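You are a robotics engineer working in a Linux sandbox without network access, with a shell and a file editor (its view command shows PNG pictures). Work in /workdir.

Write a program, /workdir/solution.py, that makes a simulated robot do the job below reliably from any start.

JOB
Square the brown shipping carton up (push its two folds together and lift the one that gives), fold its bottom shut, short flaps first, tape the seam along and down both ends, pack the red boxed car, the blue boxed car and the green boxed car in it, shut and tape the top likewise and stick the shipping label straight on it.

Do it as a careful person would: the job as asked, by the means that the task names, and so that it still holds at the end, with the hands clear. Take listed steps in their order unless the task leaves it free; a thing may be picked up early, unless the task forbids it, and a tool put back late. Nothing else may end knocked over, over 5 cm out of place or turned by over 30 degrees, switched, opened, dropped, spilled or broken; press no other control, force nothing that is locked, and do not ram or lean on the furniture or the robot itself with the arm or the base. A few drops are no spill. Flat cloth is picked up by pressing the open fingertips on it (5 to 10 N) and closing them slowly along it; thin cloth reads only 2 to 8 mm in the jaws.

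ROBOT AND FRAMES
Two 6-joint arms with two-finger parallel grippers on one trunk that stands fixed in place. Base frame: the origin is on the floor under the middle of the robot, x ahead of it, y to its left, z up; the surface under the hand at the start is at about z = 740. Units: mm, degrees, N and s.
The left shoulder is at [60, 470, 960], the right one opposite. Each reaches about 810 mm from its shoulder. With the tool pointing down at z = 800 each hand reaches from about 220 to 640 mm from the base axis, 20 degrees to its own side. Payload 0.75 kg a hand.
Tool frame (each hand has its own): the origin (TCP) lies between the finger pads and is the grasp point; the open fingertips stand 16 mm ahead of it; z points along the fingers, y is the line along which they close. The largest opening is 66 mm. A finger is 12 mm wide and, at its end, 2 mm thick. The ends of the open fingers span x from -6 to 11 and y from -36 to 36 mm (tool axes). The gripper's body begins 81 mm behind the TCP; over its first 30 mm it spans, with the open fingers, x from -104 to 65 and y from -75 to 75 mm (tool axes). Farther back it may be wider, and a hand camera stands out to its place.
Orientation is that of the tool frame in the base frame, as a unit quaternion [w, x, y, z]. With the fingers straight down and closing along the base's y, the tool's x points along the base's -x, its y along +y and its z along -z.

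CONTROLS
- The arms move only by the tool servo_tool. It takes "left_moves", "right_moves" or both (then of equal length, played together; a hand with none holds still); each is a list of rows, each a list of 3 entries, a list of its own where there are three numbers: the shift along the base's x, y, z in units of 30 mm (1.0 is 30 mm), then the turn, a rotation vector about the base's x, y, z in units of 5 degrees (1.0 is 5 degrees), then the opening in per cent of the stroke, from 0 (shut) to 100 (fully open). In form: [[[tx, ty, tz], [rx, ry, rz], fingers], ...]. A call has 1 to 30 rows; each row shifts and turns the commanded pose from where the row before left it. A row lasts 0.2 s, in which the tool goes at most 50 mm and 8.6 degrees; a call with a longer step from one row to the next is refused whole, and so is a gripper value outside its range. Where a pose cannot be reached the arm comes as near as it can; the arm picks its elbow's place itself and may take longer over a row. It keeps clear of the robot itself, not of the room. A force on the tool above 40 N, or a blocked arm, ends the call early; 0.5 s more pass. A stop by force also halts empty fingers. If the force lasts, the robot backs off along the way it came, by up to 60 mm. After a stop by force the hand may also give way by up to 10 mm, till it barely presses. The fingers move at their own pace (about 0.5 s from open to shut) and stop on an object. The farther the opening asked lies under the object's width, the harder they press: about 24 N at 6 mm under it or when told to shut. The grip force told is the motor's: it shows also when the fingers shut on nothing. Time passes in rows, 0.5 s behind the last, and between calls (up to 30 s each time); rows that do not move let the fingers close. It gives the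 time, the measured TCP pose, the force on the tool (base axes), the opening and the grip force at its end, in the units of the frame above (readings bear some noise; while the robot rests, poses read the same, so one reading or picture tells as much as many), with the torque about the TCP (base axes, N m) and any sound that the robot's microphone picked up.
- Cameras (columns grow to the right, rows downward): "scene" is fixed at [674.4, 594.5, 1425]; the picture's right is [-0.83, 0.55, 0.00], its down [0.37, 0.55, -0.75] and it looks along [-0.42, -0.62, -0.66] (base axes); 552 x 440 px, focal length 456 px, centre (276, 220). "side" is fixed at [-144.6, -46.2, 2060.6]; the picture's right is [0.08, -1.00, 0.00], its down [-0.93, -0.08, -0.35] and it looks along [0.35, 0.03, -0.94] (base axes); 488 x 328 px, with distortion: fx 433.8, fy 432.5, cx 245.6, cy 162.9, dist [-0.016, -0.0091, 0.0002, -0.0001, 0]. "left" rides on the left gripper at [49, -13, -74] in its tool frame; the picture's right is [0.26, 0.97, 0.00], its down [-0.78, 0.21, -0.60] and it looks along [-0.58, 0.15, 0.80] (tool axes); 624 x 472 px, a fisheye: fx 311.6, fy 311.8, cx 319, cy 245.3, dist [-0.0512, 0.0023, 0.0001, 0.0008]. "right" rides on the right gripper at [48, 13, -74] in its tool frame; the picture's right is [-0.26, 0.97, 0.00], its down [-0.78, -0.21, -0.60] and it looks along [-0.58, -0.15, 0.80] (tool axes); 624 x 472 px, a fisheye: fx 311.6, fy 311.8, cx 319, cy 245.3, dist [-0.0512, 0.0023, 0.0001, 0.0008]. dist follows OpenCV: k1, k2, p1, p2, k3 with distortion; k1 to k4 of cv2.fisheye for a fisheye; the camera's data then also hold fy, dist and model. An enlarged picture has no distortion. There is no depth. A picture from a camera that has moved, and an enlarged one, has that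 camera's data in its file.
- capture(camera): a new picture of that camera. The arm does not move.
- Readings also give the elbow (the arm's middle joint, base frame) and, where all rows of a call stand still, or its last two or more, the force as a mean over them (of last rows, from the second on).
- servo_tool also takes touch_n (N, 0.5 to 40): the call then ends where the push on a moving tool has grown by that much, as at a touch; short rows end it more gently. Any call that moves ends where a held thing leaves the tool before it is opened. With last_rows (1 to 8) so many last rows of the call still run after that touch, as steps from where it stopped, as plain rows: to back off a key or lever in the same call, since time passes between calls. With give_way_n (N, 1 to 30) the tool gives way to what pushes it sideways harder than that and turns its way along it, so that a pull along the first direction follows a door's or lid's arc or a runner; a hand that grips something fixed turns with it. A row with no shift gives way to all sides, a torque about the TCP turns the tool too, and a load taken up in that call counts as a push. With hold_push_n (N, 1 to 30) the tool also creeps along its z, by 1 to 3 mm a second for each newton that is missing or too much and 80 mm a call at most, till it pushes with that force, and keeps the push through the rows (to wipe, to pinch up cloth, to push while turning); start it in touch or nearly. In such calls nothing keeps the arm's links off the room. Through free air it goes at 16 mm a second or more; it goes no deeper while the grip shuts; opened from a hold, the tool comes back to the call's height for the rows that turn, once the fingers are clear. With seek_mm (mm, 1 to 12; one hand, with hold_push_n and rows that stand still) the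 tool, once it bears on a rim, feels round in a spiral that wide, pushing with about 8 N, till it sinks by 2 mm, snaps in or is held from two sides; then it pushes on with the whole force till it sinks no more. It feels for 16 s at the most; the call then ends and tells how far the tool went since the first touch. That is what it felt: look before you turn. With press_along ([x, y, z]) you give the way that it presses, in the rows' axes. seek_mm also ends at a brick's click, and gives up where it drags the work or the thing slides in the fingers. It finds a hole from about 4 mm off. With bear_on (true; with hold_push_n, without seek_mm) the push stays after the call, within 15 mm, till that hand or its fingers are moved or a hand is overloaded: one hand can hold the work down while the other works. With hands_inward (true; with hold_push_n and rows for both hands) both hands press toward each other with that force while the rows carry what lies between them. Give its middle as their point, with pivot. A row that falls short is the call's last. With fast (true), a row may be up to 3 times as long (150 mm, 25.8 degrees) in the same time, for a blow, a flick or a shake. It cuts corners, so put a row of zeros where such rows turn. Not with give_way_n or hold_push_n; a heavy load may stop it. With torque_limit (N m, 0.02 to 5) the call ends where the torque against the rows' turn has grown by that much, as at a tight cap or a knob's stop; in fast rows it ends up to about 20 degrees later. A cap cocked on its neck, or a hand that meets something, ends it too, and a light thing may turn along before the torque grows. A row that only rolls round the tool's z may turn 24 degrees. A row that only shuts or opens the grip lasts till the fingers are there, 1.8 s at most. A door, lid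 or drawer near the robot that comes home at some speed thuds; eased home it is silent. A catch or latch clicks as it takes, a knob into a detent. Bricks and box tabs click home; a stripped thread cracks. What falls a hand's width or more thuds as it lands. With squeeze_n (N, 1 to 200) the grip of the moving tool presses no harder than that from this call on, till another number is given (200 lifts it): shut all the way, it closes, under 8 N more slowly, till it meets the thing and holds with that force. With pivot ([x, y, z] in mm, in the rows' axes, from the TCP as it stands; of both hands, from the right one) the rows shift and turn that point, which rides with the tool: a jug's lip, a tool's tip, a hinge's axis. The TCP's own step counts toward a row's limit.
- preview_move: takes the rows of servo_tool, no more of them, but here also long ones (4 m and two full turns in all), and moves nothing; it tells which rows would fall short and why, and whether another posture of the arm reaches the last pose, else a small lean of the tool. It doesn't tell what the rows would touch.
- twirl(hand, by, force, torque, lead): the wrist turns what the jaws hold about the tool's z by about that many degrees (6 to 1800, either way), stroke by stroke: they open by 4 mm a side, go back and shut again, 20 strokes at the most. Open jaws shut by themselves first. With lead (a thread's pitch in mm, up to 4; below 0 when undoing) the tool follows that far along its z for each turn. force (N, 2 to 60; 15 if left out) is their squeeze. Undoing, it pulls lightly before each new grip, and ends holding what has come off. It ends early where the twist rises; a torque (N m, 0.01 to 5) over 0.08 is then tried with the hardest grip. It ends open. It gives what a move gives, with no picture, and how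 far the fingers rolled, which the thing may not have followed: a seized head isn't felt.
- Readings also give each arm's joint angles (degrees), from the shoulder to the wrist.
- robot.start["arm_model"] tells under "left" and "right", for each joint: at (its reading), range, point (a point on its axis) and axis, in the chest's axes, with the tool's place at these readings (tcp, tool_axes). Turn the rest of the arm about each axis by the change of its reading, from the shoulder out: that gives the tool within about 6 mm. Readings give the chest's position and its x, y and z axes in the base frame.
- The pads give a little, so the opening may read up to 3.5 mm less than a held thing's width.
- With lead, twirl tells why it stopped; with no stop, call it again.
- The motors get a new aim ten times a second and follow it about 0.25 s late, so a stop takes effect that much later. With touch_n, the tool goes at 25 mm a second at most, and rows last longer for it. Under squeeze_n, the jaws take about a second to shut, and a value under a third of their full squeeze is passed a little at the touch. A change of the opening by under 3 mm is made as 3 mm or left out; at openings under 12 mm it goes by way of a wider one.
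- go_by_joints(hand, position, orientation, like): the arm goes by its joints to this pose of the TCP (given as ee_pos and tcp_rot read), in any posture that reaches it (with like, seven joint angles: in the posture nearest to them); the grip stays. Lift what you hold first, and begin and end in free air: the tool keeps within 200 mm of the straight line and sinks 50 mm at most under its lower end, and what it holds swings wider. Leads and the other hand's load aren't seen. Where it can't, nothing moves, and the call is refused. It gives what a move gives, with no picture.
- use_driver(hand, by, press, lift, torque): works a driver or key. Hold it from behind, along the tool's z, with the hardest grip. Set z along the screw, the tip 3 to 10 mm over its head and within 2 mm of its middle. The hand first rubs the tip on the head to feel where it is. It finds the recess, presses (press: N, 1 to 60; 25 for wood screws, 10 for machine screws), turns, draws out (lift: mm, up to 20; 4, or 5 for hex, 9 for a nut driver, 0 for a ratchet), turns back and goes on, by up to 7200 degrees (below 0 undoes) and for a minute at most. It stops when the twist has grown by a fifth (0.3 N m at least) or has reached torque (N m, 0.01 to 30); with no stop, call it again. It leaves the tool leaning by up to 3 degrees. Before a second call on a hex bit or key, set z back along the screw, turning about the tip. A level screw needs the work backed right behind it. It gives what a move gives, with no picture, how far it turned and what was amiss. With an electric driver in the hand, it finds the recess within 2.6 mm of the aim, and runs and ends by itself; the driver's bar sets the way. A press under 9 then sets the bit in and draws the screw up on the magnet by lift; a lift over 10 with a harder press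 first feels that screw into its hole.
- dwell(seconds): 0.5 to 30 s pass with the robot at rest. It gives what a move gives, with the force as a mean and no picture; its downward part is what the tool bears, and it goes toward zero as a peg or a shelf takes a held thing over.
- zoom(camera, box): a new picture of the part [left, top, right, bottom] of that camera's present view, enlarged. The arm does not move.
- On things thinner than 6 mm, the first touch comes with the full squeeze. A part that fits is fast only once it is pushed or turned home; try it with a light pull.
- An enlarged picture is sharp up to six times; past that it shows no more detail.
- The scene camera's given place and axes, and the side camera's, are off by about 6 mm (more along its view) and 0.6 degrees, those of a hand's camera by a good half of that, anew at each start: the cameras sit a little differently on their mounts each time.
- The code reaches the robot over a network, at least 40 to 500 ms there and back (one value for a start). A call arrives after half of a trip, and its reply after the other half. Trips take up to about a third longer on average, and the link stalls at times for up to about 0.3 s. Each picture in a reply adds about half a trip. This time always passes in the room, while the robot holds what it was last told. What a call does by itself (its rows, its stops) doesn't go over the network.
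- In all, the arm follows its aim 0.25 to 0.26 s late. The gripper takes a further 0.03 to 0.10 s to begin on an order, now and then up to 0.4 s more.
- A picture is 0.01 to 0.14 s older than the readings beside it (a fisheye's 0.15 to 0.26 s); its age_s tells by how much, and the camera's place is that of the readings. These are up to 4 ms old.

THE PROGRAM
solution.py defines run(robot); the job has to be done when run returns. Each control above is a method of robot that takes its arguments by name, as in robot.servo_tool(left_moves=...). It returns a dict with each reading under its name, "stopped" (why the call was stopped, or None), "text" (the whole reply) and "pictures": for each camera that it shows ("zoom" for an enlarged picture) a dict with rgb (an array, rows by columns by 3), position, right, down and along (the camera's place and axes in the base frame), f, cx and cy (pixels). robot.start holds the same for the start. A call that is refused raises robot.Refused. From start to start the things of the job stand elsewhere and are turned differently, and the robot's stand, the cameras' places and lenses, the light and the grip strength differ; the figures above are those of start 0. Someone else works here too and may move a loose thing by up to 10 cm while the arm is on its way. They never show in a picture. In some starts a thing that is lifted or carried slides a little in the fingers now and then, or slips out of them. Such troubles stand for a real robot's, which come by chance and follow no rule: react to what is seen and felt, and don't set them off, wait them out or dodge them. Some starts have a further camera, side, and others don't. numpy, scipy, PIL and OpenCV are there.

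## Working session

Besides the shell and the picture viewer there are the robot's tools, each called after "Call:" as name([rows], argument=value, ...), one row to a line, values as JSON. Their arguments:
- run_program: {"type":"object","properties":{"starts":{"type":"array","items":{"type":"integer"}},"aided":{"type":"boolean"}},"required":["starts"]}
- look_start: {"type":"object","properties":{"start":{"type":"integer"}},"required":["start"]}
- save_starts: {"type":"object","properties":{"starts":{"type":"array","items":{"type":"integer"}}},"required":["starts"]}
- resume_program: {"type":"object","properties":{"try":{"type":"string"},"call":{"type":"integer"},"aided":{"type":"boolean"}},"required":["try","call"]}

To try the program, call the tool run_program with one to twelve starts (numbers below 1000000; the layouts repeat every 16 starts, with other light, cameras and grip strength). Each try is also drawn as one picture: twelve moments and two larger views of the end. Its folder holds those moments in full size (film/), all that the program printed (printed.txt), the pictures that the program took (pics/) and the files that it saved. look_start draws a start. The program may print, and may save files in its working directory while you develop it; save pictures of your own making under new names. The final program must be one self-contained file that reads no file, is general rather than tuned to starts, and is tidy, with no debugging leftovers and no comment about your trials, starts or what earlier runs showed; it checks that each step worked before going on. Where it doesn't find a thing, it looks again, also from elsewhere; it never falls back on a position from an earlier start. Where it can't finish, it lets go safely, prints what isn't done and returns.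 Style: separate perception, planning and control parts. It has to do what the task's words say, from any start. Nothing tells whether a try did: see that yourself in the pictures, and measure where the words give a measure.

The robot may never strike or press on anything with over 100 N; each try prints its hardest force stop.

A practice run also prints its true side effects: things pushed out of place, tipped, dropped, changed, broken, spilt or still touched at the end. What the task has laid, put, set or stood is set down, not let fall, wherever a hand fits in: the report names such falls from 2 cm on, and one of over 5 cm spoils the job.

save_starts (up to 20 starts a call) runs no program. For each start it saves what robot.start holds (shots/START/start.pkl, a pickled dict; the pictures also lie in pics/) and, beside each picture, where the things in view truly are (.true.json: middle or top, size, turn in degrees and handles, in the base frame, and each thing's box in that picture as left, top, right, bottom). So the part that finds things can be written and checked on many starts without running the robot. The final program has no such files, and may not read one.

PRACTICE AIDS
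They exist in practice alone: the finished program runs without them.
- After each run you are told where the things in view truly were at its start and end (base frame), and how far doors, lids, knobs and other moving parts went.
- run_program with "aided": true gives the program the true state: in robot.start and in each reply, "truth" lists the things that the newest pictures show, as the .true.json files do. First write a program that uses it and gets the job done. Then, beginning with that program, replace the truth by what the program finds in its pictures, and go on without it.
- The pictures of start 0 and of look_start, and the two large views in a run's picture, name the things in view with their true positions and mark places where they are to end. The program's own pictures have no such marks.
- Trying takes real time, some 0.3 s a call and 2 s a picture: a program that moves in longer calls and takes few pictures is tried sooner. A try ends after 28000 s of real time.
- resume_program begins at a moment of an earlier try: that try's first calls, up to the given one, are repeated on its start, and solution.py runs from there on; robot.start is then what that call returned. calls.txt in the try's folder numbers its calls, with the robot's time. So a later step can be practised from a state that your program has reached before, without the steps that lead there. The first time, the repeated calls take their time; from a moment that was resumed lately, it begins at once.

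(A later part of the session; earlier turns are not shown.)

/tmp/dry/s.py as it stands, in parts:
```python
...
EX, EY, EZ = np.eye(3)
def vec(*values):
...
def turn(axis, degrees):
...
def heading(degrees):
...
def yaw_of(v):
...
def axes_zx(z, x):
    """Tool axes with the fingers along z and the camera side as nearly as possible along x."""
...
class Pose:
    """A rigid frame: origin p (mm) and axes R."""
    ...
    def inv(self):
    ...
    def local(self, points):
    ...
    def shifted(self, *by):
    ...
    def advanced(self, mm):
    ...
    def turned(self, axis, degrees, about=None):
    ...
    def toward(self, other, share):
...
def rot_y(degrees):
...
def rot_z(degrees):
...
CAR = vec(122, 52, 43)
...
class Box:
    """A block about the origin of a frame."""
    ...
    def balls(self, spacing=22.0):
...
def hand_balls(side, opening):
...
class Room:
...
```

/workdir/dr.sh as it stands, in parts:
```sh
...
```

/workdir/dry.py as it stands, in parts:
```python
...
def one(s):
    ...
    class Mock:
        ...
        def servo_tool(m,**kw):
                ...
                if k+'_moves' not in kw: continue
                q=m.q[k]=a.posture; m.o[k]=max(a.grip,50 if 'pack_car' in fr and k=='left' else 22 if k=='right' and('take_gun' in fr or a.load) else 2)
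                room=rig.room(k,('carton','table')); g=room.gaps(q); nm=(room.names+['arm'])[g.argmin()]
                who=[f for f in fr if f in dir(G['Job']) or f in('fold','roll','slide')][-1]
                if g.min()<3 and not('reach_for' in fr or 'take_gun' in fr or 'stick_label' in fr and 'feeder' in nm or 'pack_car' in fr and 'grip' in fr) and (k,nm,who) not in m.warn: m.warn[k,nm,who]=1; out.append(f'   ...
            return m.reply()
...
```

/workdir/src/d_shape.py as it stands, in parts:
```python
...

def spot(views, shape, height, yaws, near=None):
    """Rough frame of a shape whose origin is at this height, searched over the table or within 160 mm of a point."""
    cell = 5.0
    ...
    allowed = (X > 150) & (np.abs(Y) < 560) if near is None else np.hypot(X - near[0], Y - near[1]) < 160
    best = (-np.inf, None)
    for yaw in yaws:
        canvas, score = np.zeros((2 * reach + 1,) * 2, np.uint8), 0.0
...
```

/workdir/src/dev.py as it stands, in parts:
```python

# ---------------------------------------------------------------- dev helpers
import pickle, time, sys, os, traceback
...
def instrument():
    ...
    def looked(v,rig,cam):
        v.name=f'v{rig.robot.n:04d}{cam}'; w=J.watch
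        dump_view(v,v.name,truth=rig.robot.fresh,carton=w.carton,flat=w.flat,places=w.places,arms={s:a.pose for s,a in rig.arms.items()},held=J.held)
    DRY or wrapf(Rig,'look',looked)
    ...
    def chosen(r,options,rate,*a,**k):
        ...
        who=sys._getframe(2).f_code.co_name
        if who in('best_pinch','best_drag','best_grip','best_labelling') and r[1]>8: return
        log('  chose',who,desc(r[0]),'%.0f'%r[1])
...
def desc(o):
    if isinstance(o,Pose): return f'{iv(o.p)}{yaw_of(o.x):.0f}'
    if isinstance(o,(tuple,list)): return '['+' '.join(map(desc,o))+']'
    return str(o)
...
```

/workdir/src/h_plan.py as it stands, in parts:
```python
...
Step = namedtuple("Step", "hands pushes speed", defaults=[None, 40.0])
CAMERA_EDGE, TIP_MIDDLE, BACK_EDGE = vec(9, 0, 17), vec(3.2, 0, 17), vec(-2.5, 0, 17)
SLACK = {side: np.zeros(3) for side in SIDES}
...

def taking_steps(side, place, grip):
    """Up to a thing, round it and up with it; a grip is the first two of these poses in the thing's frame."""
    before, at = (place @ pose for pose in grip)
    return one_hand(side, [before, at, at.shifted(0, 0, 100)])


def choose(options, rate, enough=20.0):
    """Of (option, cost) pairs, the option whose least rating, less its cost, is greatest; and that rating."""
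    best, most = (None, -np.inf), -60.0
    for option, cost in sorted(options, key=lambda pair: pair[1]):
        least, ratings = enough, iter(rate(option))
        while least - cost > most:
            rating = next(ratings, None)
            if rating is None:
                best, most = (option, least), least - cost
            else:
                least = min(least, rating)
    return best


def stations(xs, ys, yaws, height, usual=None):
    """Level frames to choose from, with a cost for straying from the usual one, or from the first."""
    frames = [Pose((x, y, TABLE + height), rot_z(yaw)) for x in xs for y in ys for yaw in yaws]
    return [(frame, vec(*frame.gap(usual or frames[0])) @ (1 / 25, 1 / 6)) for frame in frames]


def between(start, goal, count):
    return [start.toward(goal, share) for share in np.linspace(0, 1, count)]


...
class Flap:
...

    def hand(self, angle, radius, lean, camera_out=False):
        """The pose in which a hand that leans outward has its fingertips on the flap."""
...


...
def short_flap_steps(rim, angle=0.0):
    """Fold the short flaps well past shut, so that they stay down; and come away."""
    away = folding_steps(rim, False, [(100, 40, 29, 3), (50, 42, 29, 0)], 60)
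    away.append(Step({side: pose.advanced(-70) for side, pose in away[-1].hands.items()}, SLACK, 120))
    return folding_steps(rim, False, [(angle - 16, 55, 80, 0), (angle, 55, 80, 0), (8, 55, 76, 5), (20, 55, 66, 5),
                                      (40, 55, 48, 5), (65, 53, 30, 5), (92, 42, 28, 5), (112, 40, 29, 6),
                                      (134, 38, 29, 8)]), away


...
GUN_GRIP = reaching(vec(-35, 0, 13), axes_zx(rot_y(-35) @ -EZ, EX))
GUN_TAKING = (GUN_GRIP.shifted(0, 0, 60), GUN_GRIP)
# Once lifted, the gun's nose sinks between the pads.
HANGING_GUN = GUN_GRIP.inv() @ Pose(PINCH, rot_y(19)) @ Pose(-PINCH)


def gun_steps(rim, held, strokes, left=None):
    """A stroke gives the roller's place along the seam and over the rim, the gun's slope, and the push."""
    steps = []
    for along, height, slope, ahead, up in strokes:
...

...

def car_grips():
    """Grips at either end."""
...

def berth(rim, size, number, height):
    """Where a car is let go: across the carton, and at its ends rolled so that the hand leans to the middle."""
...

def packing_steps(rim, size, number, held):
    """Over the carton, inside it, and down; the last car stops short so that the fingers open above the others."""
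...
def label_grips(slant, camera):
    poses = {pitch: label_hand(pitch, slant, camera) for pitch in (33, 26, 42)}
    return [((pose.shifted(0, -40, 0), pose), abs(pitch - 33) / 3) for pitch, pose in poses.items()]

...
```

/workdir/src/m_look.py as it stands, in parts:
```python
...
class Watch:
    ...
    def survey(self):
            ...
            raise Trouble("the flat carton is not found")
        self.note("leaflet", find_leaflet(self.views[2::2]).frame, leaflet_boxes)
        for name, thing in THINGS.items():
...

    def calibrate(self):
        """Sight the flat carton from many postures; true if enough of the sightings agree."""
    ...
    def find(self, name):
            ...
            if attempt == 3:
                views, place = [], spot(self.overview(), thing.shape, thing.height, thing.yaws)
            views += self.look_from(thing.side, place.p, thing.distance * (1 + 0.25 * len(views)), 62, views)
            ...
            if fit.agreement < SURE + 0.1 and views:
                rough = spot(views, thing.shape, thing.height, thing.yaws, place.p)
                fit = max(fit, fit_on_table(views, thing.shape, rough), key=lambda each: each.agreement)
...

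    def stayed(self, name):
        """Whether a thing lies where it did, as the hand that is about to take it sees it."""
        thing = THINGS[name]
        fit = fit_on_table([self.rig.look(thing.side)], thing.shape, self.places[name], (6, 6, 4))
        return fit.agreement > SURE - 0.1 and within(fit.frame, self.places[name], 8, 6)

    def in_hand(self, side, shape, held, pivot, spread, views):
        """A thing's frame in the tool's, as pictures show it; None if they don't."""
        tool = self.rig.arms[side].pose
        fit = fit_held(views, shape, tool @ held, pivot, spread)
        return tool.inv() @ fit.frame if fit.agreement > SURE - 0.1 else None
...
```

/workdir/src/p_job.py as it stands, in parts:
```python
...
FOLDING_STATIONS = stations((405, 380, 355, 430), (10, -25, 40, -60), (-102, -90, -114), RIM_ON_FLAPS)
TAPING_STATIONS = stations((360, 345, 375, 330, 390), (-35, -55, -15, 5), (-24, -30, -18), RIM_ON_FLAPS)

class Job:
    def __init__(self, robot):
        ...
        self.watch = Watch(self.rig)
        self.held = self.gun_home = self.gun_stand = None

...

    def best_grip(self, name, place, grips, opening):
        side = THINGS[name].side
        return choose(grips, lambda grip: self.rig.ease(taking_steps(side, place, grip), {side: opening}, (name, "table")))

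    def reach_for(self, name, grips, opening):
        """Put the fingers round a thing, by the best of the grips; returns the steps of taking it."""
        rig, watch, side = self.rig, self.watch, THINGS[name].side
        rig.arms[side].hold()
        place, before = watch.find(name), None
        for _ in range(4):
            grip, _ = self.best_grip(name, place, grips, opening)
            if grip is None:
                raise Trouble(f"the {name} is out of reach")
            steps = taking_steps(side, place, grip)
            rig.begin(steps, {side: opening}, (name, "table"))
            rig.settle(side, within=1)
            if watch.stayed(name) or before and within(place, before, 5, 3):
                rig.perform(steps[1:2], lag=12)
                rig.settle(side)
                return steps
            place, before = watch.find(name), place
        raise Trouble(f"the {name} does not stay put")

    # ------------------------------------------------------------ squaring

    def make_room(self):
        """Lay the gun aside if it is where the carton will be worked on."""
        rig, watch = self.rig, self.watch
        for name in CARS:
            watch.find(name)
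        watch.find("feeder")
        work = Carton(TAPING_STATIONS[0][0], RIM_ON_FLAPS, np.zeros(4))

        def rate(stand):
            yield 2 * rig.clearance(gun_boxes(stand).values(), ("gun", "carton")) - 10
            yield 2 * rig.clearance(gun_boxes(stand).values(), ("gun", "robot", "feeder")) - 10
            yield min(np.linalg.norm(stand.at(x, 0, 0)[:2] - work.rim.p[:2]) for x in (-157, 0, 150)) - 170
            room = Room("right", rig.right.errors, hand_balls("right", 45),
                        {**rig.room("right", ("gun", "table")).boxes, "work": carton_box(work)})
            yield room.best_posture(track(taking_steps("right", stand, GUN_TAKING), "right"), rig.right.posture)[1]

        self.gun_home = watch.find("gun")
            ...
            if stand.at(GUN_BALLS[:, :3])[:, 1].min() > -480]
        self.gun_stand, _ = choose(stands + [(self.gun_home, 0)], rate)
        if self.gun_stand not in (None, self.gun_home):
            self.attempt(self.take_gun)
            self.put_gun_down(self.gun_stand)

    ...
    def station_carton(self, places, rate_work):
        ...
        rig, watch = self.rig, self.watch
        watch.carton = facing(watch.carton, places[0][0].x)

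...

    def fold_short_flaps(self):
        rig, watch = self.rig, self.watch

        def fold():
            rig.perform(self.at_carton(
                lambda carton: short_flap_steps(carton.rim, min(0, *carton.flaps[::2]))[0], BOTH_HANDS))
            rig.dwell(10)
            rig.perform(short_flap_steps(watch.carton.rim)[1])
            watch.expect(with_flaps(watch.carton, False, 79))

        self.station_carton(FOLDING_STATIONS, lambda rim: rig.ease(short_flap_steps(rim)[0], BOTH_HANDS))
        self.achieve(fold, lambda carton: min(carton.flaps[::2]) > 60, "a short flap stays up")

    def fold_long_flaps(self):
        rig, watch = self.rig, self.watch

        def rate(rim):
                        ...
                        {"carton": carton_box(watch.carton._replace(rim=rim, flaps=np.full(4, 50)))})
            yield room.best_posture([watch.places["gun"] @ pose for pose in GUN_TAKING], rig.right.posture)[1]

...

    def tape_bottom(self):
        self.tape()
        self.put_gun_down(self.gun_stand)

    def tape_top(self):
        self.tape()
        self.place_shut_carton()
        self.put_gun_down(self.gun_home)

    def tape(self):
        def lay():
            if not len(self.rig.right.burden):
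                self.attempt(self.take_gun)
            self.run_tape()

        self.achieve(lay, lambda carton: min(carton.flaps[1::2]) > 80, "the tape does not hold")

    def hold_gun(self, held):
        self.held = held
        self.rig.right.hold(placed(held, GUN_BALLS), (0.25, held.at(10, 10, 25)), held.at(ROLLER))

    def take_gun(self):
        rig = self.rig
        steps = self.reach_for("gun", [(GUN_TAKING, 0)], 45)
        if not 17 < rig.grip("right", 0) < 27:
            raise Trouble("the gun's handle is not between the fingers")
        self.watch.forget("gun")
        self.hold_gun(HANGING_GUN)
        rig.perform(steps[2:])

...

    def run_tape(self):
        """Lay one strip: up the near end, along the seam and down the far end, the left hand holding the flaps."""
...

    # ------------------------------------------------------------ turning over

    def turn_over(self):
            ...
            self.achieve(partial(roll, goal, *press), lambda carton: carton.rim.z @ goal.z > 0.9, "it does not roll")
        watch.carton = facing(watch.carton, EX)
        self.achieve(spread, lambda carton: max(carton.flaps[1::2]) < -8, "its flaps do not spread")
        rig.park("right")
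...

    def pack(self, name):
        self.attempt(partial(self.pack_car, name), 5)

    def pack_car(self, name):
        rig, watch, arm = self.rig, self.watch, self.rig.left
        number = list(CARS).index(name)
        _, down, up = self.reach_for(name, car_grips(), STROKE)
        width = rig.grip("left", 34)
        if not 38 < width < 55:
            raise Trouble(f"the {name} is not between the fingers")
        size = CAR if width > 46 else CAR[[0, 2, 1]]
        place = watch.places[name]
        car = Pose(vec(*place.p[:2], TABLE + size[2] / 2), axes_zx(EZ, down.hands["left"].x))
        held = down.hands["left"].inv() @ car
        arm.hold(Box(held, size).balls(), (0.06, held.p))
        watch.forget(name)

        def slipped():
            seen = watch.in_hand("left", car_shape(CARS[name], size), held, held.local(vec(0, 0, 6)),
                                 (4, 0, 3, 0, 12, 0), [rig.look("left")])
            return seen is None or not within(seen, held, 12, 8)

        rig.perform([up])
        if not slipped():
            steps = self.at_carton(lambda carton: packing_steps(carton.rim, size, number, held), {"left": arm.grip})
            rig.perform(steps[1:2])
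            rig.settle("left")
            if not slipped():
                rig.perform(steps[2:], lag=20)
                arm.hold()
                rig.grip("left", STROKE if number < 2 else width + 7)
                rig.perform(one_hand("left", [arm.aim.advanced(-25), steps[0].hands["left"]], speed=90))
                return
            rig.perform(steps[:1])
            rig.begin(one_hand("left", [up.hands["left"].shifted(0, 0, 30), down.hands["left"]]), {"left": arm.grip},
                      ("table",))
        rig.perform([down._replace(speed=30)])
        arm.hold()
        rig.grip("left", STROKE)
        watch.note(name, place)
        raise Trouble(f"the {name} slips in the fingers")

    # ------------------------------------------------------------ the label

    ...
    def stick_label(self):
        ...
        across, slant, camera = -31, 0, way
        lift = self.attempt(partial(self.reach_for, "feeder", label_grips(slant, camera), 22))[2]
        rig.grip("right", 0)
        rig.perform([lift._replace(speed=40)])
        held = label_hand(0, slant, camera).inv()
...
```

```bash
cd /workdir; cat > t10.py <<'E'
from t6 import *
B=dict(FIXTURES)
held=car_grips()[0][0][1].inv()
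for yaw in (10,-8,-24,-45,-65,-85,-102,-115):
    print('yaw',yaw)
    for y in (50,10,-30):
        o=f' y{y:4d} '
        for x in (340,370,400,430):
            o+='|'
            for flip in (0,180):
                rim=Pose((x,y,848),rot_z(yaw+flip))
                o+=f(min(why('left',track(packing_steps(rim,CAR,n,held),'left'),B,hand_balls('left',66),('table',)) for n in range(3)))
        print(o)
E
python3 t10.py
```

```text
yaw 10
 y  50 | 20w     x    | 17w     x    | 17w     x    | 18w     x    
 y  10 | 28w     x    | 27w     x    | 27w     x    | 19e     x    
 y -30 | 30      x    | 26e     x    | 11e     x    |  x      x    
yaw -8
 y  50 |  x      x    |  x      x    |  x      x    | 15w     x    
 y  10 |  x      x    | 10w     x    | 16w     x    |  x      x    
 y -30 | 18w     x    |  8e     x    |  x      x    |  x      x    
yaw -24
 y  50 | 15w     x    | 21w     x    | 24e     x    |  3e     x    
 y  10 | 16w     x    | 18e     x    |  x      x    |  x      x    
 y -30 |  6e     x    |  x      x    |  x      x    |  x      x    
yaw -45
 y  50 | 26j     x    | 15j     x    |  x      x    |  x      x    
 y  10 | 13e     x    |  x      x    |  x      x    |  x      x    
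 y -30 |  x      x    |  x      x    |  x      x    |  x      x    
yaw -65
 y  50 |  x     23j   |  x     19j   |  x     11e   |  x      x    
 y  10 |  x      x    |  x      x    |  x      x    |  x      x    
 y -30 |  x      x    |  x      x    |  x      x    |  x      x    
yaw -85
 y  50 |  x     20w   |  x     18w   |  x     18w   |  x     18e   
 y  10 |  x     24e   |  x     15e   |  x      x    |  x      x    
 y -30 |  x      x    |  x      x    |  x      x    |  x      x    
yaw -102
 y  50 |  x      x    |  x      x    |  x      x    |  x     14w   
 y  10 |  x      x    |  x     10w   |  x     16w   |  x      7e   
 y -30 |  x     12e   |  x      x    |  x      x    |  x      x    
yaw -115
 y  50 |  x      8w   |  x     14w   |  x     21w   |  x     28w   
 y  10 |  x     11w   |  x     18w   |  x     25w   |  x     21e   
 y -30 |  x     19w   |  x     16e   |  x      x    |  x      x    
```

```bash
cd /workdir; cat > ed.py <<'E'
def rep(f,old,new,n=1):
    p='/workdir/src/'+f; s=open(p).read()
    assert s.count(old)>=1, (f,'missing',old[:60])
    assert n==0 or s.count(old)==n, (f,'count',s.count(old),old[:60])
    open(p,'w').write(s.replace(old,new))
def between(f,a,b,new):
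    p='/workdir/src/'+f; s=open(p).read(); assert s.count(a)==1,(f,s.count(a),a); i=s.index(a); j=s.index(b,i+1) if b else len(s)
    open(p,'w').write(s[:i]+new+s[j:])
E
python3 - <<'E'
from ed import *
between('h_plan.py','def taking_steps','def stations','''def taking_steps(side, place, grip):
    """Up to a thing, round it and up with it."""
    at = place @ grip.at
    return one_hand(side, [place @ grip.before, at, (place @ grip.held.inv()).shifted(0, 0, 100)])


def setting_steps(side, place, held):
    pose = place @ held.inv()
    return one_hand(side, [pose.shifted(0, 0, 70), pose], speed=40)


def choose(options, rate, enough=20.0):
    """Of (option, cost) pairs, the option whose least rating, less its cost, is greatest; and that rating."""
    def worth(rating):
        return min(rating, 2 * rating - 6)

    best, most = (None, -np.inf), -80.0
    for option, cost in sorted(options, key=lambda pair: pair[1]):
        least, ratings = enough, iter(rate(option))
        while worth(least) - cost > most:
            rating = next(ratings, None)
            if rating is None:
                best, most = (option, least), worth(least) - cost
            else:
                least = min(least, rating)
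    return best


''')
rep('h_plan.py','''CAMERA_EDGE, TIP''','''# A grip: the tool before and at a thing, in the thing's frame; and the thing in the tool's frame once it is lifted.
Grip = namedtuple("Grip", "before at held")
CAMERA_EDGE, TIP''')
rep('h_plan.py','''(40, 55, 48, 5), (65, 53, 30, 5), (92, 42, 28, 5), (112, 40, 29, 6),
                                      (134, 38, 29, 8)]), away''','''(40, 53, 48, 5), (65, 46, 32, 5.5), (92, 33, 29, 7.5), (114, 30, 29, 9),
                                      (138, 29, 28, 11)]), away''')
rep('h_plan.py','[(100, 40, 29, 3), (50, 42, 29, 0)]','[(100, 31, 29, 4), (50, 40, 29, 0)]')
rep('h_plan.py','''    def hand(self, angle, radius''','''    def angle_at(self, point):
        return np.degrees(np.arctan2((self.crease - point) @ self.out, (point - self.crease) @ EZ))

    def hand(self, angle, radius''')
between('h_plan.py','GUN_TAKING =','def gun_steps','''# Once lifted, the gun's nose sinks between the pads.
HANGING_GUN = GUN_GRIP.inv() @ Pose(PINCH, rot_y(19)) @ Pose(-PINCH)
GUN_GRIPS = [(Grip(at.shifted(turn(EX, roll) @ EZ * 60), at, HANGING_GUN), abs(roll) / 1.5)
             for roll in (0, -9, 9, -18, 18) for at in [GUN_GRIP.turned(EX, roll, vec(0, 0, 25))]]


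''')
between('h_plan.py','def car_grips','def berth','''def car_grips(holds, rolls):
    """Grips from either end; a hold is a place along the car and the hand's lean along it."""
    grips = []
    for end, (along, lean), roll in product((0, 180), holds, rolls):
        level = Pose(R=rot_z(end)) @ reaching(vec(along, 0, CAR[2] / 2 - 19), axes_zx(rot_y(lean) @ -EZ, EX))
        at = level.turned(EX, roll, about=10 * EZ)
        grips.append((Grip(at.advanced(-60), at, level.inv()), abs(roll) / 1.5 + abs(lean) / 15))
    return grips


PACKING_GRIPS = car_grips([(-38, 28)], (0, -12, 12))
SHIFTING_GRIPS = car_grips([(0, 0), (10, 25), (-10, -25), (35, 45), (-35, -40)], (0, -18, 18))


''')
between('h_plan.py','def packing_steps','# ------','''def packing_steps(carton, size, number, held):
    """Over the carton, inside it, and down; the last car stops short so that the fingers open above the others."""
    rim = facing(carton, heading(45)).rim
    return one_hand("left", [berth(rim, size, number, height) @ held.inv() for height in (195, 70, 9 * (number == 2))])


''')
rep('h_plan.py','''    return [((pose.shifted(0, -40, 0), pose), abs(pitch - 33) / 3) for pitch, pose in poses.items()]''','''    return [(Grip(pose.shifted(0, -40, 0), pose, pose.inv()), abs(pitch - 33) / 3) for pitch, pose in poses.items()]''')

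rep('p_job.py','facing(watch.carton, places[0][0].x)','facing(watch.carton, heading(-60))')
between('p_job.py','    def best_grip(','    # ------------------------------------------------------------ squaring','''    def best_grip(self, name, place, grips, opening):
        side = THINGS[name].side
        return choose(grips, lambda grip: self.rig.ease(taking_steps(side, place, grip), {side: opening}, (name, "table")))

    def reach_for(self, name, grips, opening):
        """Put the fingers round a thing, by the best of the grips; returns that grip."""
        rig, watch, side = self.rig, self.watch, THINGS[name].side
        rig.arms[side].hold()
        before = None
        for _ in range(4):
            place = watch.places[name]
            grip, _ = self.best_grip(name, place, grips, opening)
            if grip is None:
                raise Trouble(f"the {name} is out of reach")
            rig.begin(taking_steps(side, place, grip), {side: opening}, (name, "table"))
            if watch.stayed(name) or before and within(place, before, 5, 3):
                steps = taking_steps(side, watch.places[name], grip)
                rig.perform(steps[:1])
                rig.settle(side, within=1)
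                rig.perform(steps[1:2], lag=12)
                rig.settle(side)
                return grip
            before = place
            watch.find(name)
        raise Trouble(f"the {name} does not stay put")

    def lift(self, name, grip):
        side = THINGS[name].side
        self.watch.forget(name)
        self.rig.perform(taking_steps(side, self.watch.places[name], grip)[2:])

    def set_down(self, name, place, opening):
        """Set what a hand holds down level, and let it take its own lie again as the fingers open."""
        rig, side = self.rig, THINGS[name].side
        arm, steps = rig.arms[side], setting_steps(side, place, self.held[name])
        rig.begin(steps, {side: arm.grip}, ("table",), pace=0.7)
        arm.nose = TIP_MIDDLE
        rig.perform([steps[1]._replace(pushes={side: -3 * EZ})])
        arm.hold()
        rig.move(grips={side: opening}, pushes={side: np.zeros(3)}, rest=2)
        self.watch.note(name, place)
        rig.perform(steps[:1])

''')
rep('p_job.py','self.held = self.gun_home = self.gun_stand = None','self.held = {}\n        self.gun_home = self.gun_stand = None')
rep('p_job.py','''            yield room.best_posture(track(taking_steps("right", stand, GUN_TAKING), "right"), rig.right.posture)[1]''','''            yield room.best_posture(track(taking_steps("right", stand, GUN_GRIPS[0][0]), "right"), rig.right.posture)[1]''')
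rep('p_job.py','''        self.gun_stand, _ = choose(stands + [(self.gun_home, 0)], rate)
        if self.gun_stand not in (None, self.gun_home):
            self.attempt(self.take_gun)
            self.put_gun_down(self.gun_stand)''','''        self.gun_stand = choose(stands + [(self.gun_home, 0)], rate)[0] or self.gun_home
        if self.gun_stand is not self.gun_home:
            self.attempt(self.take_gun)
            self.set_down("gun", self.gun_stand, 45)''')
between('p_job.py','    def fold_short_flaps','    def fold_long_flaps','''    def fold_short_flaps(self):
        rig, watch, bent = self.rig, self.watch, [0]

        def fold():
            rig.perform(self.at_carton(
                lambda carton: short_flap_steps(carton.rim, min(0, *carton.flaps[::2]))[0], BOTH_HANDS))
            rig.dwell(10)
            rim = watch.carton.rim
            bent.append(min(Flap(rim, 2).angle_at(rig.left.tip), Flap(rim, 0).angle_at(rig.right.tip)))
            rig.perform(short_flap_steps(rim)[1])
            watch.expect(with_flaps(watch.carton, False, 79))

        self.station_carton(FOLDING_STATIONS, lambda rim: rig.ease(short_flap_steps(rim)[0], BOTH_HANDS))
        self.achieve(fold, lambda carton: bent[-1] > 116 and min(carton.flaps[::2]) > 60, "a short flap stays up")

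''')
rep('p_job.py','''[watch.places["gun"] @ pose for pose in GUN_TAKING]''','''track(taking_steps("right", watch.places["gun"], GUN_GRIPS[0][0]), "right")''')
between('p_job.py','    def tape_bottom','    def tape(self)','''    def tape_bottom(self):
        self.tape()
        self.set_down("gun", self.gun_stand, 45)

    def tape_top(self):
        self.tape()
        self.place_shut_carton()
        self.set_down("gun", self.best_home(self.watch.carton)[0] or self.gun_home, 45)

    def best_home(self, carton):
        """The place, within a hand's breadth of where the gun lay at first, at which it is easiest to set down."""
        rig, home = self.rig, self.gun_home
        room = Room("right", rig.right.errors, hand_balls("right", 45),
                    {**rig.room("right", ("table",)).boxes, "carton": carton_box(carton)})
        places = [(home.shifted(shift * heading(way)).turned(EZ, swing), shift / 4 + abs(swing) / 3)
                  for shift, way in [(0, 0)] + list(product((15, 28), range(0, 360, 60))) for swing in (0, -12, 12)]
        return choose(places, lambda place: [
            room.best_posture(track(setting_steps("right", place, self.held["gun"]), "right"), rig.right.posture)[1],
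            2 * room.block_gaps(placed(place, GUN_BALLS)).min()])

''')
between('p_job.py','    def hold_gun','    def run_tape','''    def hold_gun(self, held):
        self.held["gun"] = held
        self.rig.right.hold(placed(held, GUN_BALLS), (0.25, held.at(10, 10, 25)), held.at(ROLLER))

    def take_gun(self):
        grip = self.reach_for("gun", GUN_GRIPS, 45)
        if not 17 < self.rig.grip("right", 0) < 27:
            raise Trouble("the gun's handle is not between the fingers")
        self.hold_gun(grip.held)
        self.lift("gun", grip)

''')
p='/workdir/src/p_job.py'; s=open(p).read(); i=s.index('    def run_tape'); j=s.index('    # ------------------------------------------------------------ turning over')
import re
s=s[:i]+re.sub(r'self\.held\b(?!\[)','self.held["gun"]',s[i:j])+s[j:]; open(p,'w').write(s)
between('p_job.py','    def pack(self','    # ------------------------------------------------------------ the label','''    def pack(self, name):
        self.attempt(partial(self.pack_car, name), 5)

    def take_car(self, name, grips):
        """Pick a car up; returns its size as it lies in the hand."""
        rig, arm = self.rig, self.rig.left
        grip = self.reach_for(name, grips, STROKE)
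        width = rig.grip("left", 34)
        if not 38 < width < 55:
            raise Trouble(f"the {name} is not between the fingers")
        size = CAR if width > 46 else CAR[[0, 2, 1]]
        held = self.held[name] = grip.held @ Pose((0, 0, (size[2] - CAR[2]) / 2))
        arm.hold(Box(held, size).balls(), (0.06, held.p))
        self.lift(name, grip)
        return size

    def shift_car(self, name):
        """Move a car to where the hand can take it as it must for packing."""
        rig, here = self.rig, self.watch.places[name]

        def rate(place):
            yield rig.clearance([Box(place, CAR)], ()) - 12
            yield from rig.ease(setting_steps("left", place, self.held[name]), {"left": STROKE}, ("table",))
            yield self.best_grip(name, place, PACKING_GRIPS, STROKE)[1]

        self.take_car(name, SHIFTING_GRIPS)
        places = stations(range(300, 580, 45), range(190, 430, 45), yaw_of(here.x) + np.arange(-90, 91, 30),
                          CAR[2] / 2, here)
        self.set_down(name, choose([(place, cost / 3) for place, cost in places], rate)[0] or here, STROKE)

    def pack_car(self, name):
        rig, watch, number = self.rig, self.watch, list(CARS).index(name)

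        def rate(rim):
            for later in range(number, 3):
                yield from rig.ease(packing_steps(watch.carton._replace(rim=rim), CAR, later, PACKING_GRIPS[0][0].held),
                                    {"left": STROKE}, ("carton", "table"))

        self.station_carton(PACKING_STATIONS, rate)
        rig.park("right")
        if self.best_grip(name, watch.find(name), PACKING_GRIPS, STROKE)[1] < 3:
            self.shift_car(name)
        size = self.take_car(name, PACKING_GRIPS)
        try:
            self.stow_car(name, number, size)
        except Trouble:
            self.get_clear()
            if len(rig.left.burden):
                self.set_down(name, watch.places[name], STROKE)
            raise

    def stow_car(self, name, number, size):
        rig, watch, arm, held = self.rig, self.watch, self.rig.left, self.held[name]
        inward = held @ Pose(R=rot_z(0 if held.x[0] > 0 else 180))

        def check_hold():
            seen = watch.in_hand("left", car_shape(CARS[name], size), inward, inward.local(vec(0, 0, 6)),
                                 (4, 0, 3, 0, 12, 0), [rig.look("left")])
            if seen is None or not within(seen, inward, 12, 8):
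                raise Trouble(f"the {name} slips in the fingers")

        check_hold()
        steps = self.at_carton(lambda carton: packing_steps(carton, size, number, inward), {"left": arm.grip})
        rig.perform(steps[1:2])
        rig.settle("left")
        check_hold()
        rig.perform(steps[2:], lag=20)
        arm.hold()
        rig.grip("left", STROKE if number < 2 else arm.opening + 7)
        rig.perform(one_hand("left", [arm.aim.advanced(-25), steps[0].hands["left"]], speed=90))

''')
rep('p_job.py','''TAPING_STATIONS =''','''PACKING_STATIONS = (stations((405, 430, 380), (10, 40, -20), (-115, -125), RIM_ON_BOTTOM)
                    + stations((370, 340, 400), (10, 40, -20), (10, 0), RIM_ON_BOTTOM))
TAPING_STATIONS =''')
rep('p_job.py','''            room = Room("right", rig.right.errors, hand_balls("right", 45),
                        {"carton": carton_box(watch.carton._replace(rim=rim))})
            yield room.best_posture([self.gun_home @ self.held.inv()], rig.right.posture)[1]
''','''            yield self.best_home(watch.carton._replace(rim=rim))[1]
''')
rep('p_job.py','''        lift = self.attempt(partial(self.reach_for, "feeder", label_grips(slant, camera), 22))[2]
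        rig.grip("right", 0)
        rig.perform([lift._replace(speed=40)])''','''        watch.find("feeder")
        grip = self.attempt(partial(self.reach_for, "feeder", label_grips(slant, camera), 22))
        rig.grip("right", 0)
        rig.perform([taking_steps("right", watch.places["feeder"], grip)[2]._replace(speed=40)])''')
rep('p_job.py','''        watch.carton = facing(watch.carton, EX)
''','''        watch.carton = facing(watch.carton, heading(-60))
''')
between('m_look.py','    def stayed(self','    def in_hand','''    def stayed(self, name):
        """Whether a thing lies about where it did, as the hand that is about to take it sees it."""
        thing, place = THINGS[name], self.places[name]
        fit = fit_on_table([self.rig.look(thing.side)], thing.shape, place, (6, 6, 4))
        if fit.agreement < SURE - 0.1 or not within(fit.frame, place, 8, 6):
            return False
        self.note(name, place.toward(fit.frame, 0.6))
        return True

''')
between('m_look.py','        self.note("leaflet"','    def calibrate','''        self.views += self.overview()
        self.note("leaflet", find_leaflet(self.views[-6:]).frame, leaflet_boxes)
        for name in THINGS:
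            self.note(name, self.spot(name, self.views))

    def spot(self, name, views, near=None):
        """Roughly where a thing is; the gun's handle is as red as a car."""
        thing, gun = THINGS[name], self.places.get("gun")
        taken = [gun.at(x, 0, 0) for x in (-130, -60, 34)] if name == "red car" else []
        return spot(views, thing.shape, thing.height, thing.yaws, near, taken)

''')
rep('m_look.py','spot(self.overview(), thing.shape, thing.height, thing.yaws)','self.spot(name, self.overview())')
rep('m_look.py','spot(views, thing.shape, thing.height, thing.yaws, place.p)','self.spot(name, views, place.p)')
rep('d_shape.py','''def spot(views, shape, height, yaws, near=None):
    """Rough frame of a shape whose origin is at this height, searched over the table or within 160 mm of a point."""''','''def spot(views, shape, height, yaws, near=None, taken=()):
    """Rough frame of a shape whose origin is at this height: on the table or near a point, but not at taken ones."""''')
rep('d_shape.py','''    best = (-np.inf, None)
''','''    for point in taken:
        allowed &= np.hypot(X - point[0], Y - point[1]) > 70
    best = (-np.inf, None)
''')
rep('dev.py','held=J.held)','held=dict(J.held))')
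rep('dev.py','''    if isinstance(o,(tuple,list)): return''','''    if isinstance(o,Grip): return 'G'+iv(o.at.p)+iv(o.at.z*10)
    if isinstance(o,(tuple,list)): return''')
rep('dev.py',"'best_grip','best_labelling') and r[1]>8","'best_grip','best_labelling','best_home') and r[1]>8")
E
sed -i "s/50 if 'pack_car' in fr and k=='left'/50 if ('take_car' in fr or a.load) and k=='left'/; s/or 'pack_car' in fr and 'grip' in fr/or 'take_car' in fr or 'set_down' in fr and nm.startswith(('gun','red','blue','green'))/" dry.py; ./dr.sh 0 16 300
```

```text
0 1040s cpu84 (295,-335,740)-70:9 G(-47,0,25)(6,-3,-8):2 (410,10,749)-75:-2 (410,10,749)-75:-1 (430,10,920)-102:2 (430,10,920)-102:20 (345,-35,920)-24:19 (345,-35,920)-24:20 [(405,15,740)-8:-1]:17 (405,15,848)-8:15 G(33,-2,19)(5,2,-9):-1 G(3,-3,19)(0,3,-10):6 (435,325,762)85:20 (405,15,848)-8:17 (40
   rated best_grip G(-47,0,25)(6,-3,-8) 2 
   rated best_grip G(-47,0,25)(6,0,-8) -19 
   rated best_grip G(-47,0,25)(6,-1,-8) -9 
   rated best_grip G(-47,0,25)(6,1,-8) -28 
   tight reach_for right 2 1 robot step1.2 (55,27,124,-22,68,-36) 
   tight set_down right -1 -1 carton step1.0 (64,40,114,-37,73,-19) 
   rated place_flat_carton (410,10,749)-75 -2 8 -2 19 
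   rated place_flat_carton (332,-34,749)-61 -inf 
   rated place_flat_carton (320,-20,749)-75 -25 -10 -1 20 
   rated place_flat_carton (320,-50,749)-75 -25 1 -16 20 
   rated place_flat_carton (410,10,749)-75 8 -1 
   rated place_flat_carton (410,10,749)-75 5 8 -1 18 
   rated place_flat_carton (380,10,749)-75 12 -0 -1 18 
   rated open_flat_carton (430,10,920)-102 31 29 29 24 2 
   rated open_flat_carton (405,10,920)-102 54 29 29 15 -2 
   rated open_flat_carton (380,10,920)-102 76 29 29 -4 -2 
   tight open_flat_carton left 8 10 blue car box step6.0 (38,28,121,37,20,110) 
   tight open_flat_carton right 2 2 feeder body step20.2 (18,58,68,86,95,163) 
   WARN open_flat_carton right feeder body 1 
   tight set_down right 2 2 feeder label step0.5 (64,34,115,-37,77,-22) 
   rated best_grip G(33,-2,19)(5,2,-9) -1 
   rated best_grip G(-33,0,19)(-5,0,-9) -13 
   rated best_grip G(33,0,19)(5,0,-9) -13 
   rated best_grip G(-33,2,19)(-5,-2,-9) -inf 
   tight reach_for left 6 5 robot step1.2 (48,15,127,12,49,124) 
   rated place_shut_carton (380,60,848)-70 79 18 20 0 
   rated place_shut_carton (380,100,848)-70 76 18 20 0 
   rated place_shut_carton (380,20,848)-70 79 18 20 0 
   rated best_drag [left 135] 0 
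   rated best_drag [left 0] -inf 
   rated best_drag [left 45] -inf 
   rated best_drag [left 90] -inf 
   TROUBLE 377 it is out of reach @ place_shut_carton:2417 achieve:1928 drag:2409 at_carton:1961 begin:1596 
   GAVE UP Trouble('it is out of reach')
1 1031s cpu51 (365,-335,740)-50:20 (479,-5,749)-103:15 (430,10,920)-114:20 (430,10,920)-114:20 (345,-35,920)-24:20 [(405,-15,740)-8:-1]:18 (405,10,848)-115:20 (405,10,848)-102:20 (360,-35,848)-24:20 (380,60,848)-70:1 [left:135]:1 
   rated place_shut_carton (380,60,848)-70 79 20 20 1 
   rated place_shut_carton (380,100,848)-70 79 20 20 1 
   rated place_shut_carton (380,20,848)-70 79 20 20 1 
   rated best_drag [left 135] 1 
   rated best_drag [left 0] -inf 
   rated best_drag [left 45] -inf 
   rated best_drag [left 90] -inf 
   TROUBLE 374 it is out of reach @ place_shut_carton:2417 achieve:1928 drag:2409 at_carton:1961 begin:1596 
   GAVE UP Trouble('it is out of reach')
2 1150s cpu53 (365,-335,740)-50:20 (410,70,749)-95:20 (410,70,749)-95:19 (405,10,920)-102:19 (405,10,920)-102:20 (345,-35,920)-24:20 [(405,-15,740)-8:-1]:18 (405,10,848)-115:20 (405,10,848)-102:20 (360,-15,848)-24:20 (380,60,848)-70:3 
   rated place_shut_carton (380,60,848)-70 79 18 3 19 
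   rated place_shut_carton (380,100,848)-70 79 20 3 19 
   rated place_shut_carton (380,20,848)-70 79 7 3 19
3 1026s cpu51 (380,-399,740)-74:20 (320,-20,749)-95:12 (320,-20,749)-95:13 (430,10,920)-102:20 (430,10,920)-102:20 (345,-35,920)-24:19 (345,-35,920)-24:20 [(405,-15,740)-8:-1]:18 (405,10,848)-115:20 (405,10,848)-102:20 (360,-35,848)-24:20 (380,60,848)-70:1 [left:135]:1 
   rated place_shut_carton (380,60,848)-70 79 20 20 1 
   rated place_shut_carton (380,100,848)-70 79 20 20 1 
   rated place_shut_carton (380,20,848)-70 79 20 20 1 
   rated best_drag [left 135] 1 
   rated best_drag [left 0] -inf 
   rated best_drag [left 45] -inf 
   rated best_drag [left 90] -inf 
   TROUBLE 372 it is out of reach @ place_shut_carton:2417 achieve:1928 drag:2409 at_carton:1961 begin:1596 
   GAVE UP Trouble('it is out of reach')
4 996s cpu53 (400,-335,740)-50:20 (377,34,749)-105:9 (405,40,920)-102:20 (405,40,920)-102:20 (345,-35,920)-24:20 [(405,-15,740)6:-1]:20 (405,-15,848)6:13 (405,-15,848)6:14 (405,-15,848)6:20 (405,10,848)-102:20 (360,-35,848)-24:20 (380,60,848)-70:1 [left:135]:1 
   rated place_shut_carton (380,60,848)-70 79 20 19 1 
   rated place_shut_carton (380,100,848)-70 79 20 19 1 
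   rated place_shut_carton (380,20,848)-70 79 20 19 1 
   rated best_drag [left 135] 1 
   rated best_drag [left 0] -inf 
   rated best_drag [left 45] -inf 
   rated best_drag [left 90] -inf 
   TROUBLE 360 it is out of reach @ place_shut_carton:2417 achieve:1928 drag:2409 at_carton:1961 begin:1596 
   GAVE UP Trouble('it is out of reach')
5 1017s cpu57 (376,-446,740)-80:20 (440,-80,749)-115:14 (405,10,920)-102:20 (405,10,920)-102:20 (345,-35,920)-24:20 [(405,-45,740)-8:-1]:18 (405,10,848)-115:20 (405,10,848)-102:20 (360,-35,848)-24:20 (380,60,848)-70:1 [left:135]:1 
   tight reach_for left 9 9 carton step1.0 (43,20,132,78,12,-102) 
   rated place_shut_carton (380,60,848)-70 79 20 20 1 
   rated place_shut_carton (380,100,848)-70 79 20 20 1 
   rated place_shut_carton (380,20,848)-70 79 20 20 1 
   rated best_drag [left 135] 1 
   rated best_drag [left 0] -inf 
   rated best_drag [left 45] -inf 
   rated best_drag [left 90] -inf 
   TROUBLE 373 it is out of reach @ place_shut_carton:2417 achieve:1928 drag:2409 at_carton:1961 begin:1596 
   GAVE UP Trouble('it is out of reach')
6 1051s cpu60 (365,-335,740)-50:20 (350,70,749)-75:3 (350,70,749)-75:4 (405,-25,920)-102:15 (405,-25,920)-102:20 (345,-35,920)-24:20 [(405,-15,740)-8:-1]:18 (405,10,848)-115:20 (405,10,848)-102:20 (360,-35,848)-24:20 (380,60,848)-70:-1 [left:135]:1 
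   rated place_flat_carton (350,70,749)-75 17 16 3 20 
   rated place_flat_carton (364,57,749)-71 12 -2 
   rated place_flat_carton (380,70,749)-75 25 16 3 20 
   rated place_flat_carton (350,70,749)-75 15 4 
   rated place_flat_carton (350,70,749)-75 17 15 4 20 
   rated place_flat_carton (320,70,749)-75 -13 1 4 20 
   rated place_shut_carton (380,60,848)-70 79 20 -1 1 
   rated place_shut_carton (380,100,848)-70 79 20 -1 1 
   rated place_shut_carton (380,20,848)-70 79 19 -1 1 
   rated best_drag [left 135] 1 
   rated best_drag [left 0] -inf 
   rated best_drag [left 45] -inf 
   rated best_drag [left 90] -inf 
   TROUBLE 385 it is out of reach @ place_shut_carton:2417 achieve:1928 drag:2409 at_carton:1961 begin:1596 
   GAVE UP Trouble('it is out of reach')
7 1009s cpu55 (299,-399,740)-68:10 (487,-20,749)-98:16 (430,10,920)-114:20 (430,10,920)-114:20 (345,-35,920)-24:20 [(365,-15,740)-8:-1]:18 (365,-15,848)-8:15 G(33,0,19)(5,0,-9):-16 (300,370,762)-101:20 (365,-15,848)-8:20 (405,10,848)-102:20 (360,-35,848)-24:20 (380,60,848)-70:1 [left:135]:1 
   tight set_down right 6 6 robot step0.8 (59,32,128,-45,67,-17) 
   rated best_grip G(33,0,19)(5,0,-9) -16 
   rated best_grip G(-33,0,19)(-5,0,-9) -36 
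   rated best_grip G(-33,2,19)(-5,-2,-9) -39 
   rated place_shut_carton (380,60,848)-70 79 20 20 1 
   rated place_shut_carton (380,100,848)-70 79 20 20 1 
   rated place_shut_carton (380,20,848)-70 79 20 20 1 
   rated best_drag [left 135] 1 
   rated best_drag [left 0] -inf 
   rated best_drag [left 45] -inf 
   rated best_drag [left 90] -inf 
   TROUBLE 365 it is out of reach @ place_shut_carton:2417 achieve:1928 drag:2409 at_carton:1961 begin:1596 
   GAVE UP Trouble('it is out of reach')
8 1036s cpu85 (365,-335,740)-50:20 (373,5,749)-94:-4 (405,-25,920)-114:14 (405,-25,920)-114:20 (345,-35,920)-24:20 [(405,-15,740)-8:-1]:18 (405,10,848)-115:20 (405,10,848)-102:20 (360,-35,848)-24:20 (380,60,848)-70:1 [left:135]:1 
   tight set_down right 10 10 carton step1.0 (60,38,121,-58,64,-22) 
   rated place_flat_carton (373,5,749)-94 -1 -4 
   rated place_flat_carton (380,10,749)-95 42 -6 -3 20 
   rated place_flat_carton (350,10,749)-95 42 -4 -3 20 
   tight open_flat_carton left -1 0 blue car box step6.0 (33,31,113,35,31,90) 
   WARN open_flat_carton left blue car box 2 
   rated place_shut_carton (380,60,848)-70 79 20 19 1 
   rated place_shut_carton (380,100,848)-70 79 20 19 1 
   rated place_shut_carton (380,20,848)-70 79 20 19 1 
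   rated best_drag [left 135] 1 
   rated best_drag [left 0] -inf 
   rated best_drag [left 45] -inf 
   rated best_drag [left 90] -inf 
   TROUBLE 374 it is out of reach @ place_shut_carton:2417 achieve:1928 drag:2409 at_carton:1961 begin:1596 
   GAVE UP Trouble('it is out of reach')
9 1052s cpu58 (365,-335,740)-50:20 (410,10,749)-75:10 (430,40,920)-114:20 (430,40,920)-114:20 (345,-35,920)-24:20 [(405,-15,740)-8:-1]:18 (405,10,848)-115:20 (405,10,848)-102:20 (360,-35,848)-24:20 (380,60,848)-70:1 [left:135]:1 
   rated place_shut_carton (380,60,848)-70 79 20 20 1 
   rated place_shut_carton (380,100,848)-70 79 20 20 1 
   rated place_shut_carton (380,20,848)-70 79 20 20 1 
   rated best_drag [left 135] 1 
   rated best_drag [left 0] -inf 
   rated best_drag [left 45] -inf 
   rated best_drag [left 90] -inf 
   TROUBLE 385 it is out of reach @ place_shut_carton:2417 achieve:1928 drag:2409 at_carton:1961 begin:1596 
   GAVE UP Trouble('it is out of reach')
10 1049s cpu61 (365,-335,740)-50:19 (382,-16,749)-90:-3 (380,40,920)-102:8 (380,40,920)-102:20 (345,-35,920)-24:20 [(405,-15,740)-8:-1]:18 (405,10,848)-115:20 None:-inf (570,325,762)-142:20 (405,10,848)-102:20 (360,-35,848)-24:20 (380,60,848)-70:1 [left:135]:1 
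   tight set_down right -13 -12 carton step1.0 (60,38,121,-58,64,-22) 
   rated place_flat_carton (382,-16,749)-90 17 -3 
   rated place_flat_carton (380,-20,749)-95 27 17 -3 20 
   rated place_flat_carton (380,-20,749)-85 10 17 -4 20 
   tight open_flat_carton left 8 9 robot step21.0 (30,30,153,144,93,80) 
   rated best_grip G(-33,0,19)(-5,0,-9) -inf 
   rated best_grip G(33,0,19)(5,0,-9) -inf 
   rated best_grip G(-33,2,19)(-5,-2,-9) -inf 
   rated place_shut_carton (380,60,848)-70 79 20 20 1 
   rated place_shut_carton (380,100,848)-70 79 20 20 1 
   rated place_shut_carton (380,20,848)-70 79 20 20 1 
   rated best_drag [left 135] 1 
   rated best_drag [left 0] -inf 
   rated best_drag [left 45] -inf 
   rated best_drag [left 90] -inf 
   TROUBLE 383 it is out of reach @ place_shut_carton:2417 achieve:1928 drag:2409 at_carton:1961 begin:1596 
   GAVE UP Trouble('it is out of reach')
11 1058s cpu49 (365,-335,740)-50:20 (450,-19,749)-96:18 (405,10,920)-102:20 (405,10,920)-102:20 (345,-35,920)-24:20 [(405,-15,740)-8:-1]:18 (405,10,848)-115:20 None:-inf (570,235,762)-168:20 (405,10,848)-102:20 (360,-35,848)-24:20 (380,60,848)-70:1 [left:135]:1 
   rated best_grip G(-33,0,19)(-5,0,-9) -inf 
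   rated best_grip G(33,0,19)(5,0,-9) -inf 
   rated best_grip G(-33,2,19)(-5,-2,-9) -inf 
   rated place_shut_carton (380,60,848)-70 79 20 20 1 
   rated place_shut_carton (380,100,848)-70 79 20 20 1 
   rated place_shut_carton (380,20,848)-70 79 20 20 1 
   rated best_drag [left 135] 1 
   rated best_drag [left 0] -inf 
   rated best_drag [left 45] -inf 
   rated best_drag [left 90] -inf 
   TROUBLE 384 it is out of reach @ place_shut_carton:2417 achieve:1928 drag:2409 at_carton:1961 begin:1596 
   GAVE UP Trouble('it is out of reach')
12 1014s cpu51 (292,-388,740)-66:0 (365,-77,749)-97:9 (405,-25,920)-114:19 (405,-25,920)-114:20 (345,-35,920)-24:20 [(385,-15,740)-8:-1]:18 (370,-20,848)10:20 (405,10,848)-102:20 (360,-35,848)-24:20 (380,60,848)-70:1 [left:135]:1 
   rated make_room (292,-388,740)-66 90 9 78 0 
   rated make_room (295,-335,740)-70 114 -36 23 9 
   rated make_room (260,-335,740)-70 44 -28 46 -25 
   tight open_flat_carton left 9 10 blue car box step6.0 (42,38,98,28,36,103) 
   tight set_down right -4 -4 robot step1.0 (62,36,127,-45,65,-14) 
   WARN set_down right robot -4 
   rated place_shut_carton (380,60,848)-70 79 20 20 1 
   rated place_shut_carton (380,100,848)-70 79 20 20 1 
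   rated place_shut_carton (380,20,848)-70 79 20 20 1 
   rated best_drag [left 135] 1 
   rated best_drag [left 0] -inf 
   rated best_drag [left 45] -inf 
   rated best_drag [left 90] -inf 
   TROUBLE 366 it is out of reach @ place_shut_carton:2417 achieve:1928 drag:2409 at_carton:1961 begin:1596 
   GAVE UP Trouble('it is out of reach')
13 1122s cpu49 (365,-335,740)-50:20 (428,86,749)-115:-4 (380,-60,920)-114:13 (380,-60,920)-114:20 (330,-35,920)-30:13 (330,-35,920)-30:20 [(365,15,740)-8:-1]:13 (370,10,848)10:20 (380,10,848)-102:20 (360,5,848)-24:14 (360,5,848)-24:15 (380,60,848)-70:20 
   rated place_flat_carton (428,86,749)-115 18 -4 
   rated place_flat_carton (440,100,749)-115 5 18 -4 20 
   rated place_flat_carton (440,70,749)-115 -8 21 -4 20 
   tight open_flat_carton right 8 9 joint step6.0 (55,41,70,0,72,170)
14 1017s cpu52 (293,-317,740)-73:4 (347,40,749)-101:-3 (405,40,920)-102:17 (405,40,920)-102:20 (360,-35,920)-30:20 [(385,-15,740)-8:-1]:8 (370,10,848)10:20 (405,10,848)-102:20 (360,-35,848)-24:20 (380,60,848)-70:0 [left:135]:0 
   rated make_room (293,-317,740)-73 115 86 4 11 
   rated make_room (295,-300,740)-70 98 60 -3 5 
   rated make_room (295,-335,740)-70 114 129 23 9 
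   rated place_flat_carton (347,40,749)-101 21 -3 
   rated place_flat_carton (350,40,749)-105 17 21 -3 20 
   rated place_flat_carton (350,40,749)-95 28 15 -2 20 
   tight open_flat_carton right 4 5 gun handle step2.0 (51,28,115,11,27,142) 
   WARN open_flat_carton right gun handle -2 
   tight set_down right 8 8 robot step0.5 (64,37,110,-34,81,-22) 
   tight turn_over left 8 9 joint step0.0 (27,65,53,89,93,-29) 
   tight reach_for left 10 10 carton step1.5 (31,59,43,27,69,-74) 
   rated place_shut_carton (380,60,848)-70 79 20 20 0 
   rated place_shut_carton (380,100,848)-70 79 20 20 0 
   rated place_shut_carton (380,20,848)-70 79 20 20 0 
   rated best_drag [left 135] 0 
   rated best_drag [left 0] -inf 
   rated best_drag [left 45] -inf 
   rated best_drag [left 90] -inf 
   TROUBLE 364 it is out of reach @ place_shut_carton:2417 achieve:1928 drag:2409 at_carton:1961 begin:1596 
   GAVE UP Trouble('it is out of reach')
15 1015s cpu57 (400,-335,740)-50:20 (440,40,749)-105:19 (405,10,920)-102:20 (405,10,920)-102:20 (345,-35,920)-24:20 [(405,-15,740)6:-1]:20 (405,-15,848)6:13 (405,-15,848)6:14 (405,-15,848)6:20 (405,10,848)-102:20 (360,-35,848)-24:20 (380,60,848)-70:1 [left:135]:1 
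   rated place_shut_carton (380,60,848)-70 79 17 20 1 
   rated place_shut_carton (380,100,848)-70 79 17 20 1 
   rated place_shut_carton (380,20,848)-70 79 14 20 1 
   rated best_drag [left 135] 1 
   rated best_drag [left 0] -inf 
   rated best_drag [left 45] -inf 
   rated best_drag [left 90] -inf 
   TROUBLE 370 it is out of reach @ place_shut_carton:2417 achieve:1928 drag:2409 at_carton:1961 begin:1596 
   GAVE UP Trouble('it is out of reach')
```

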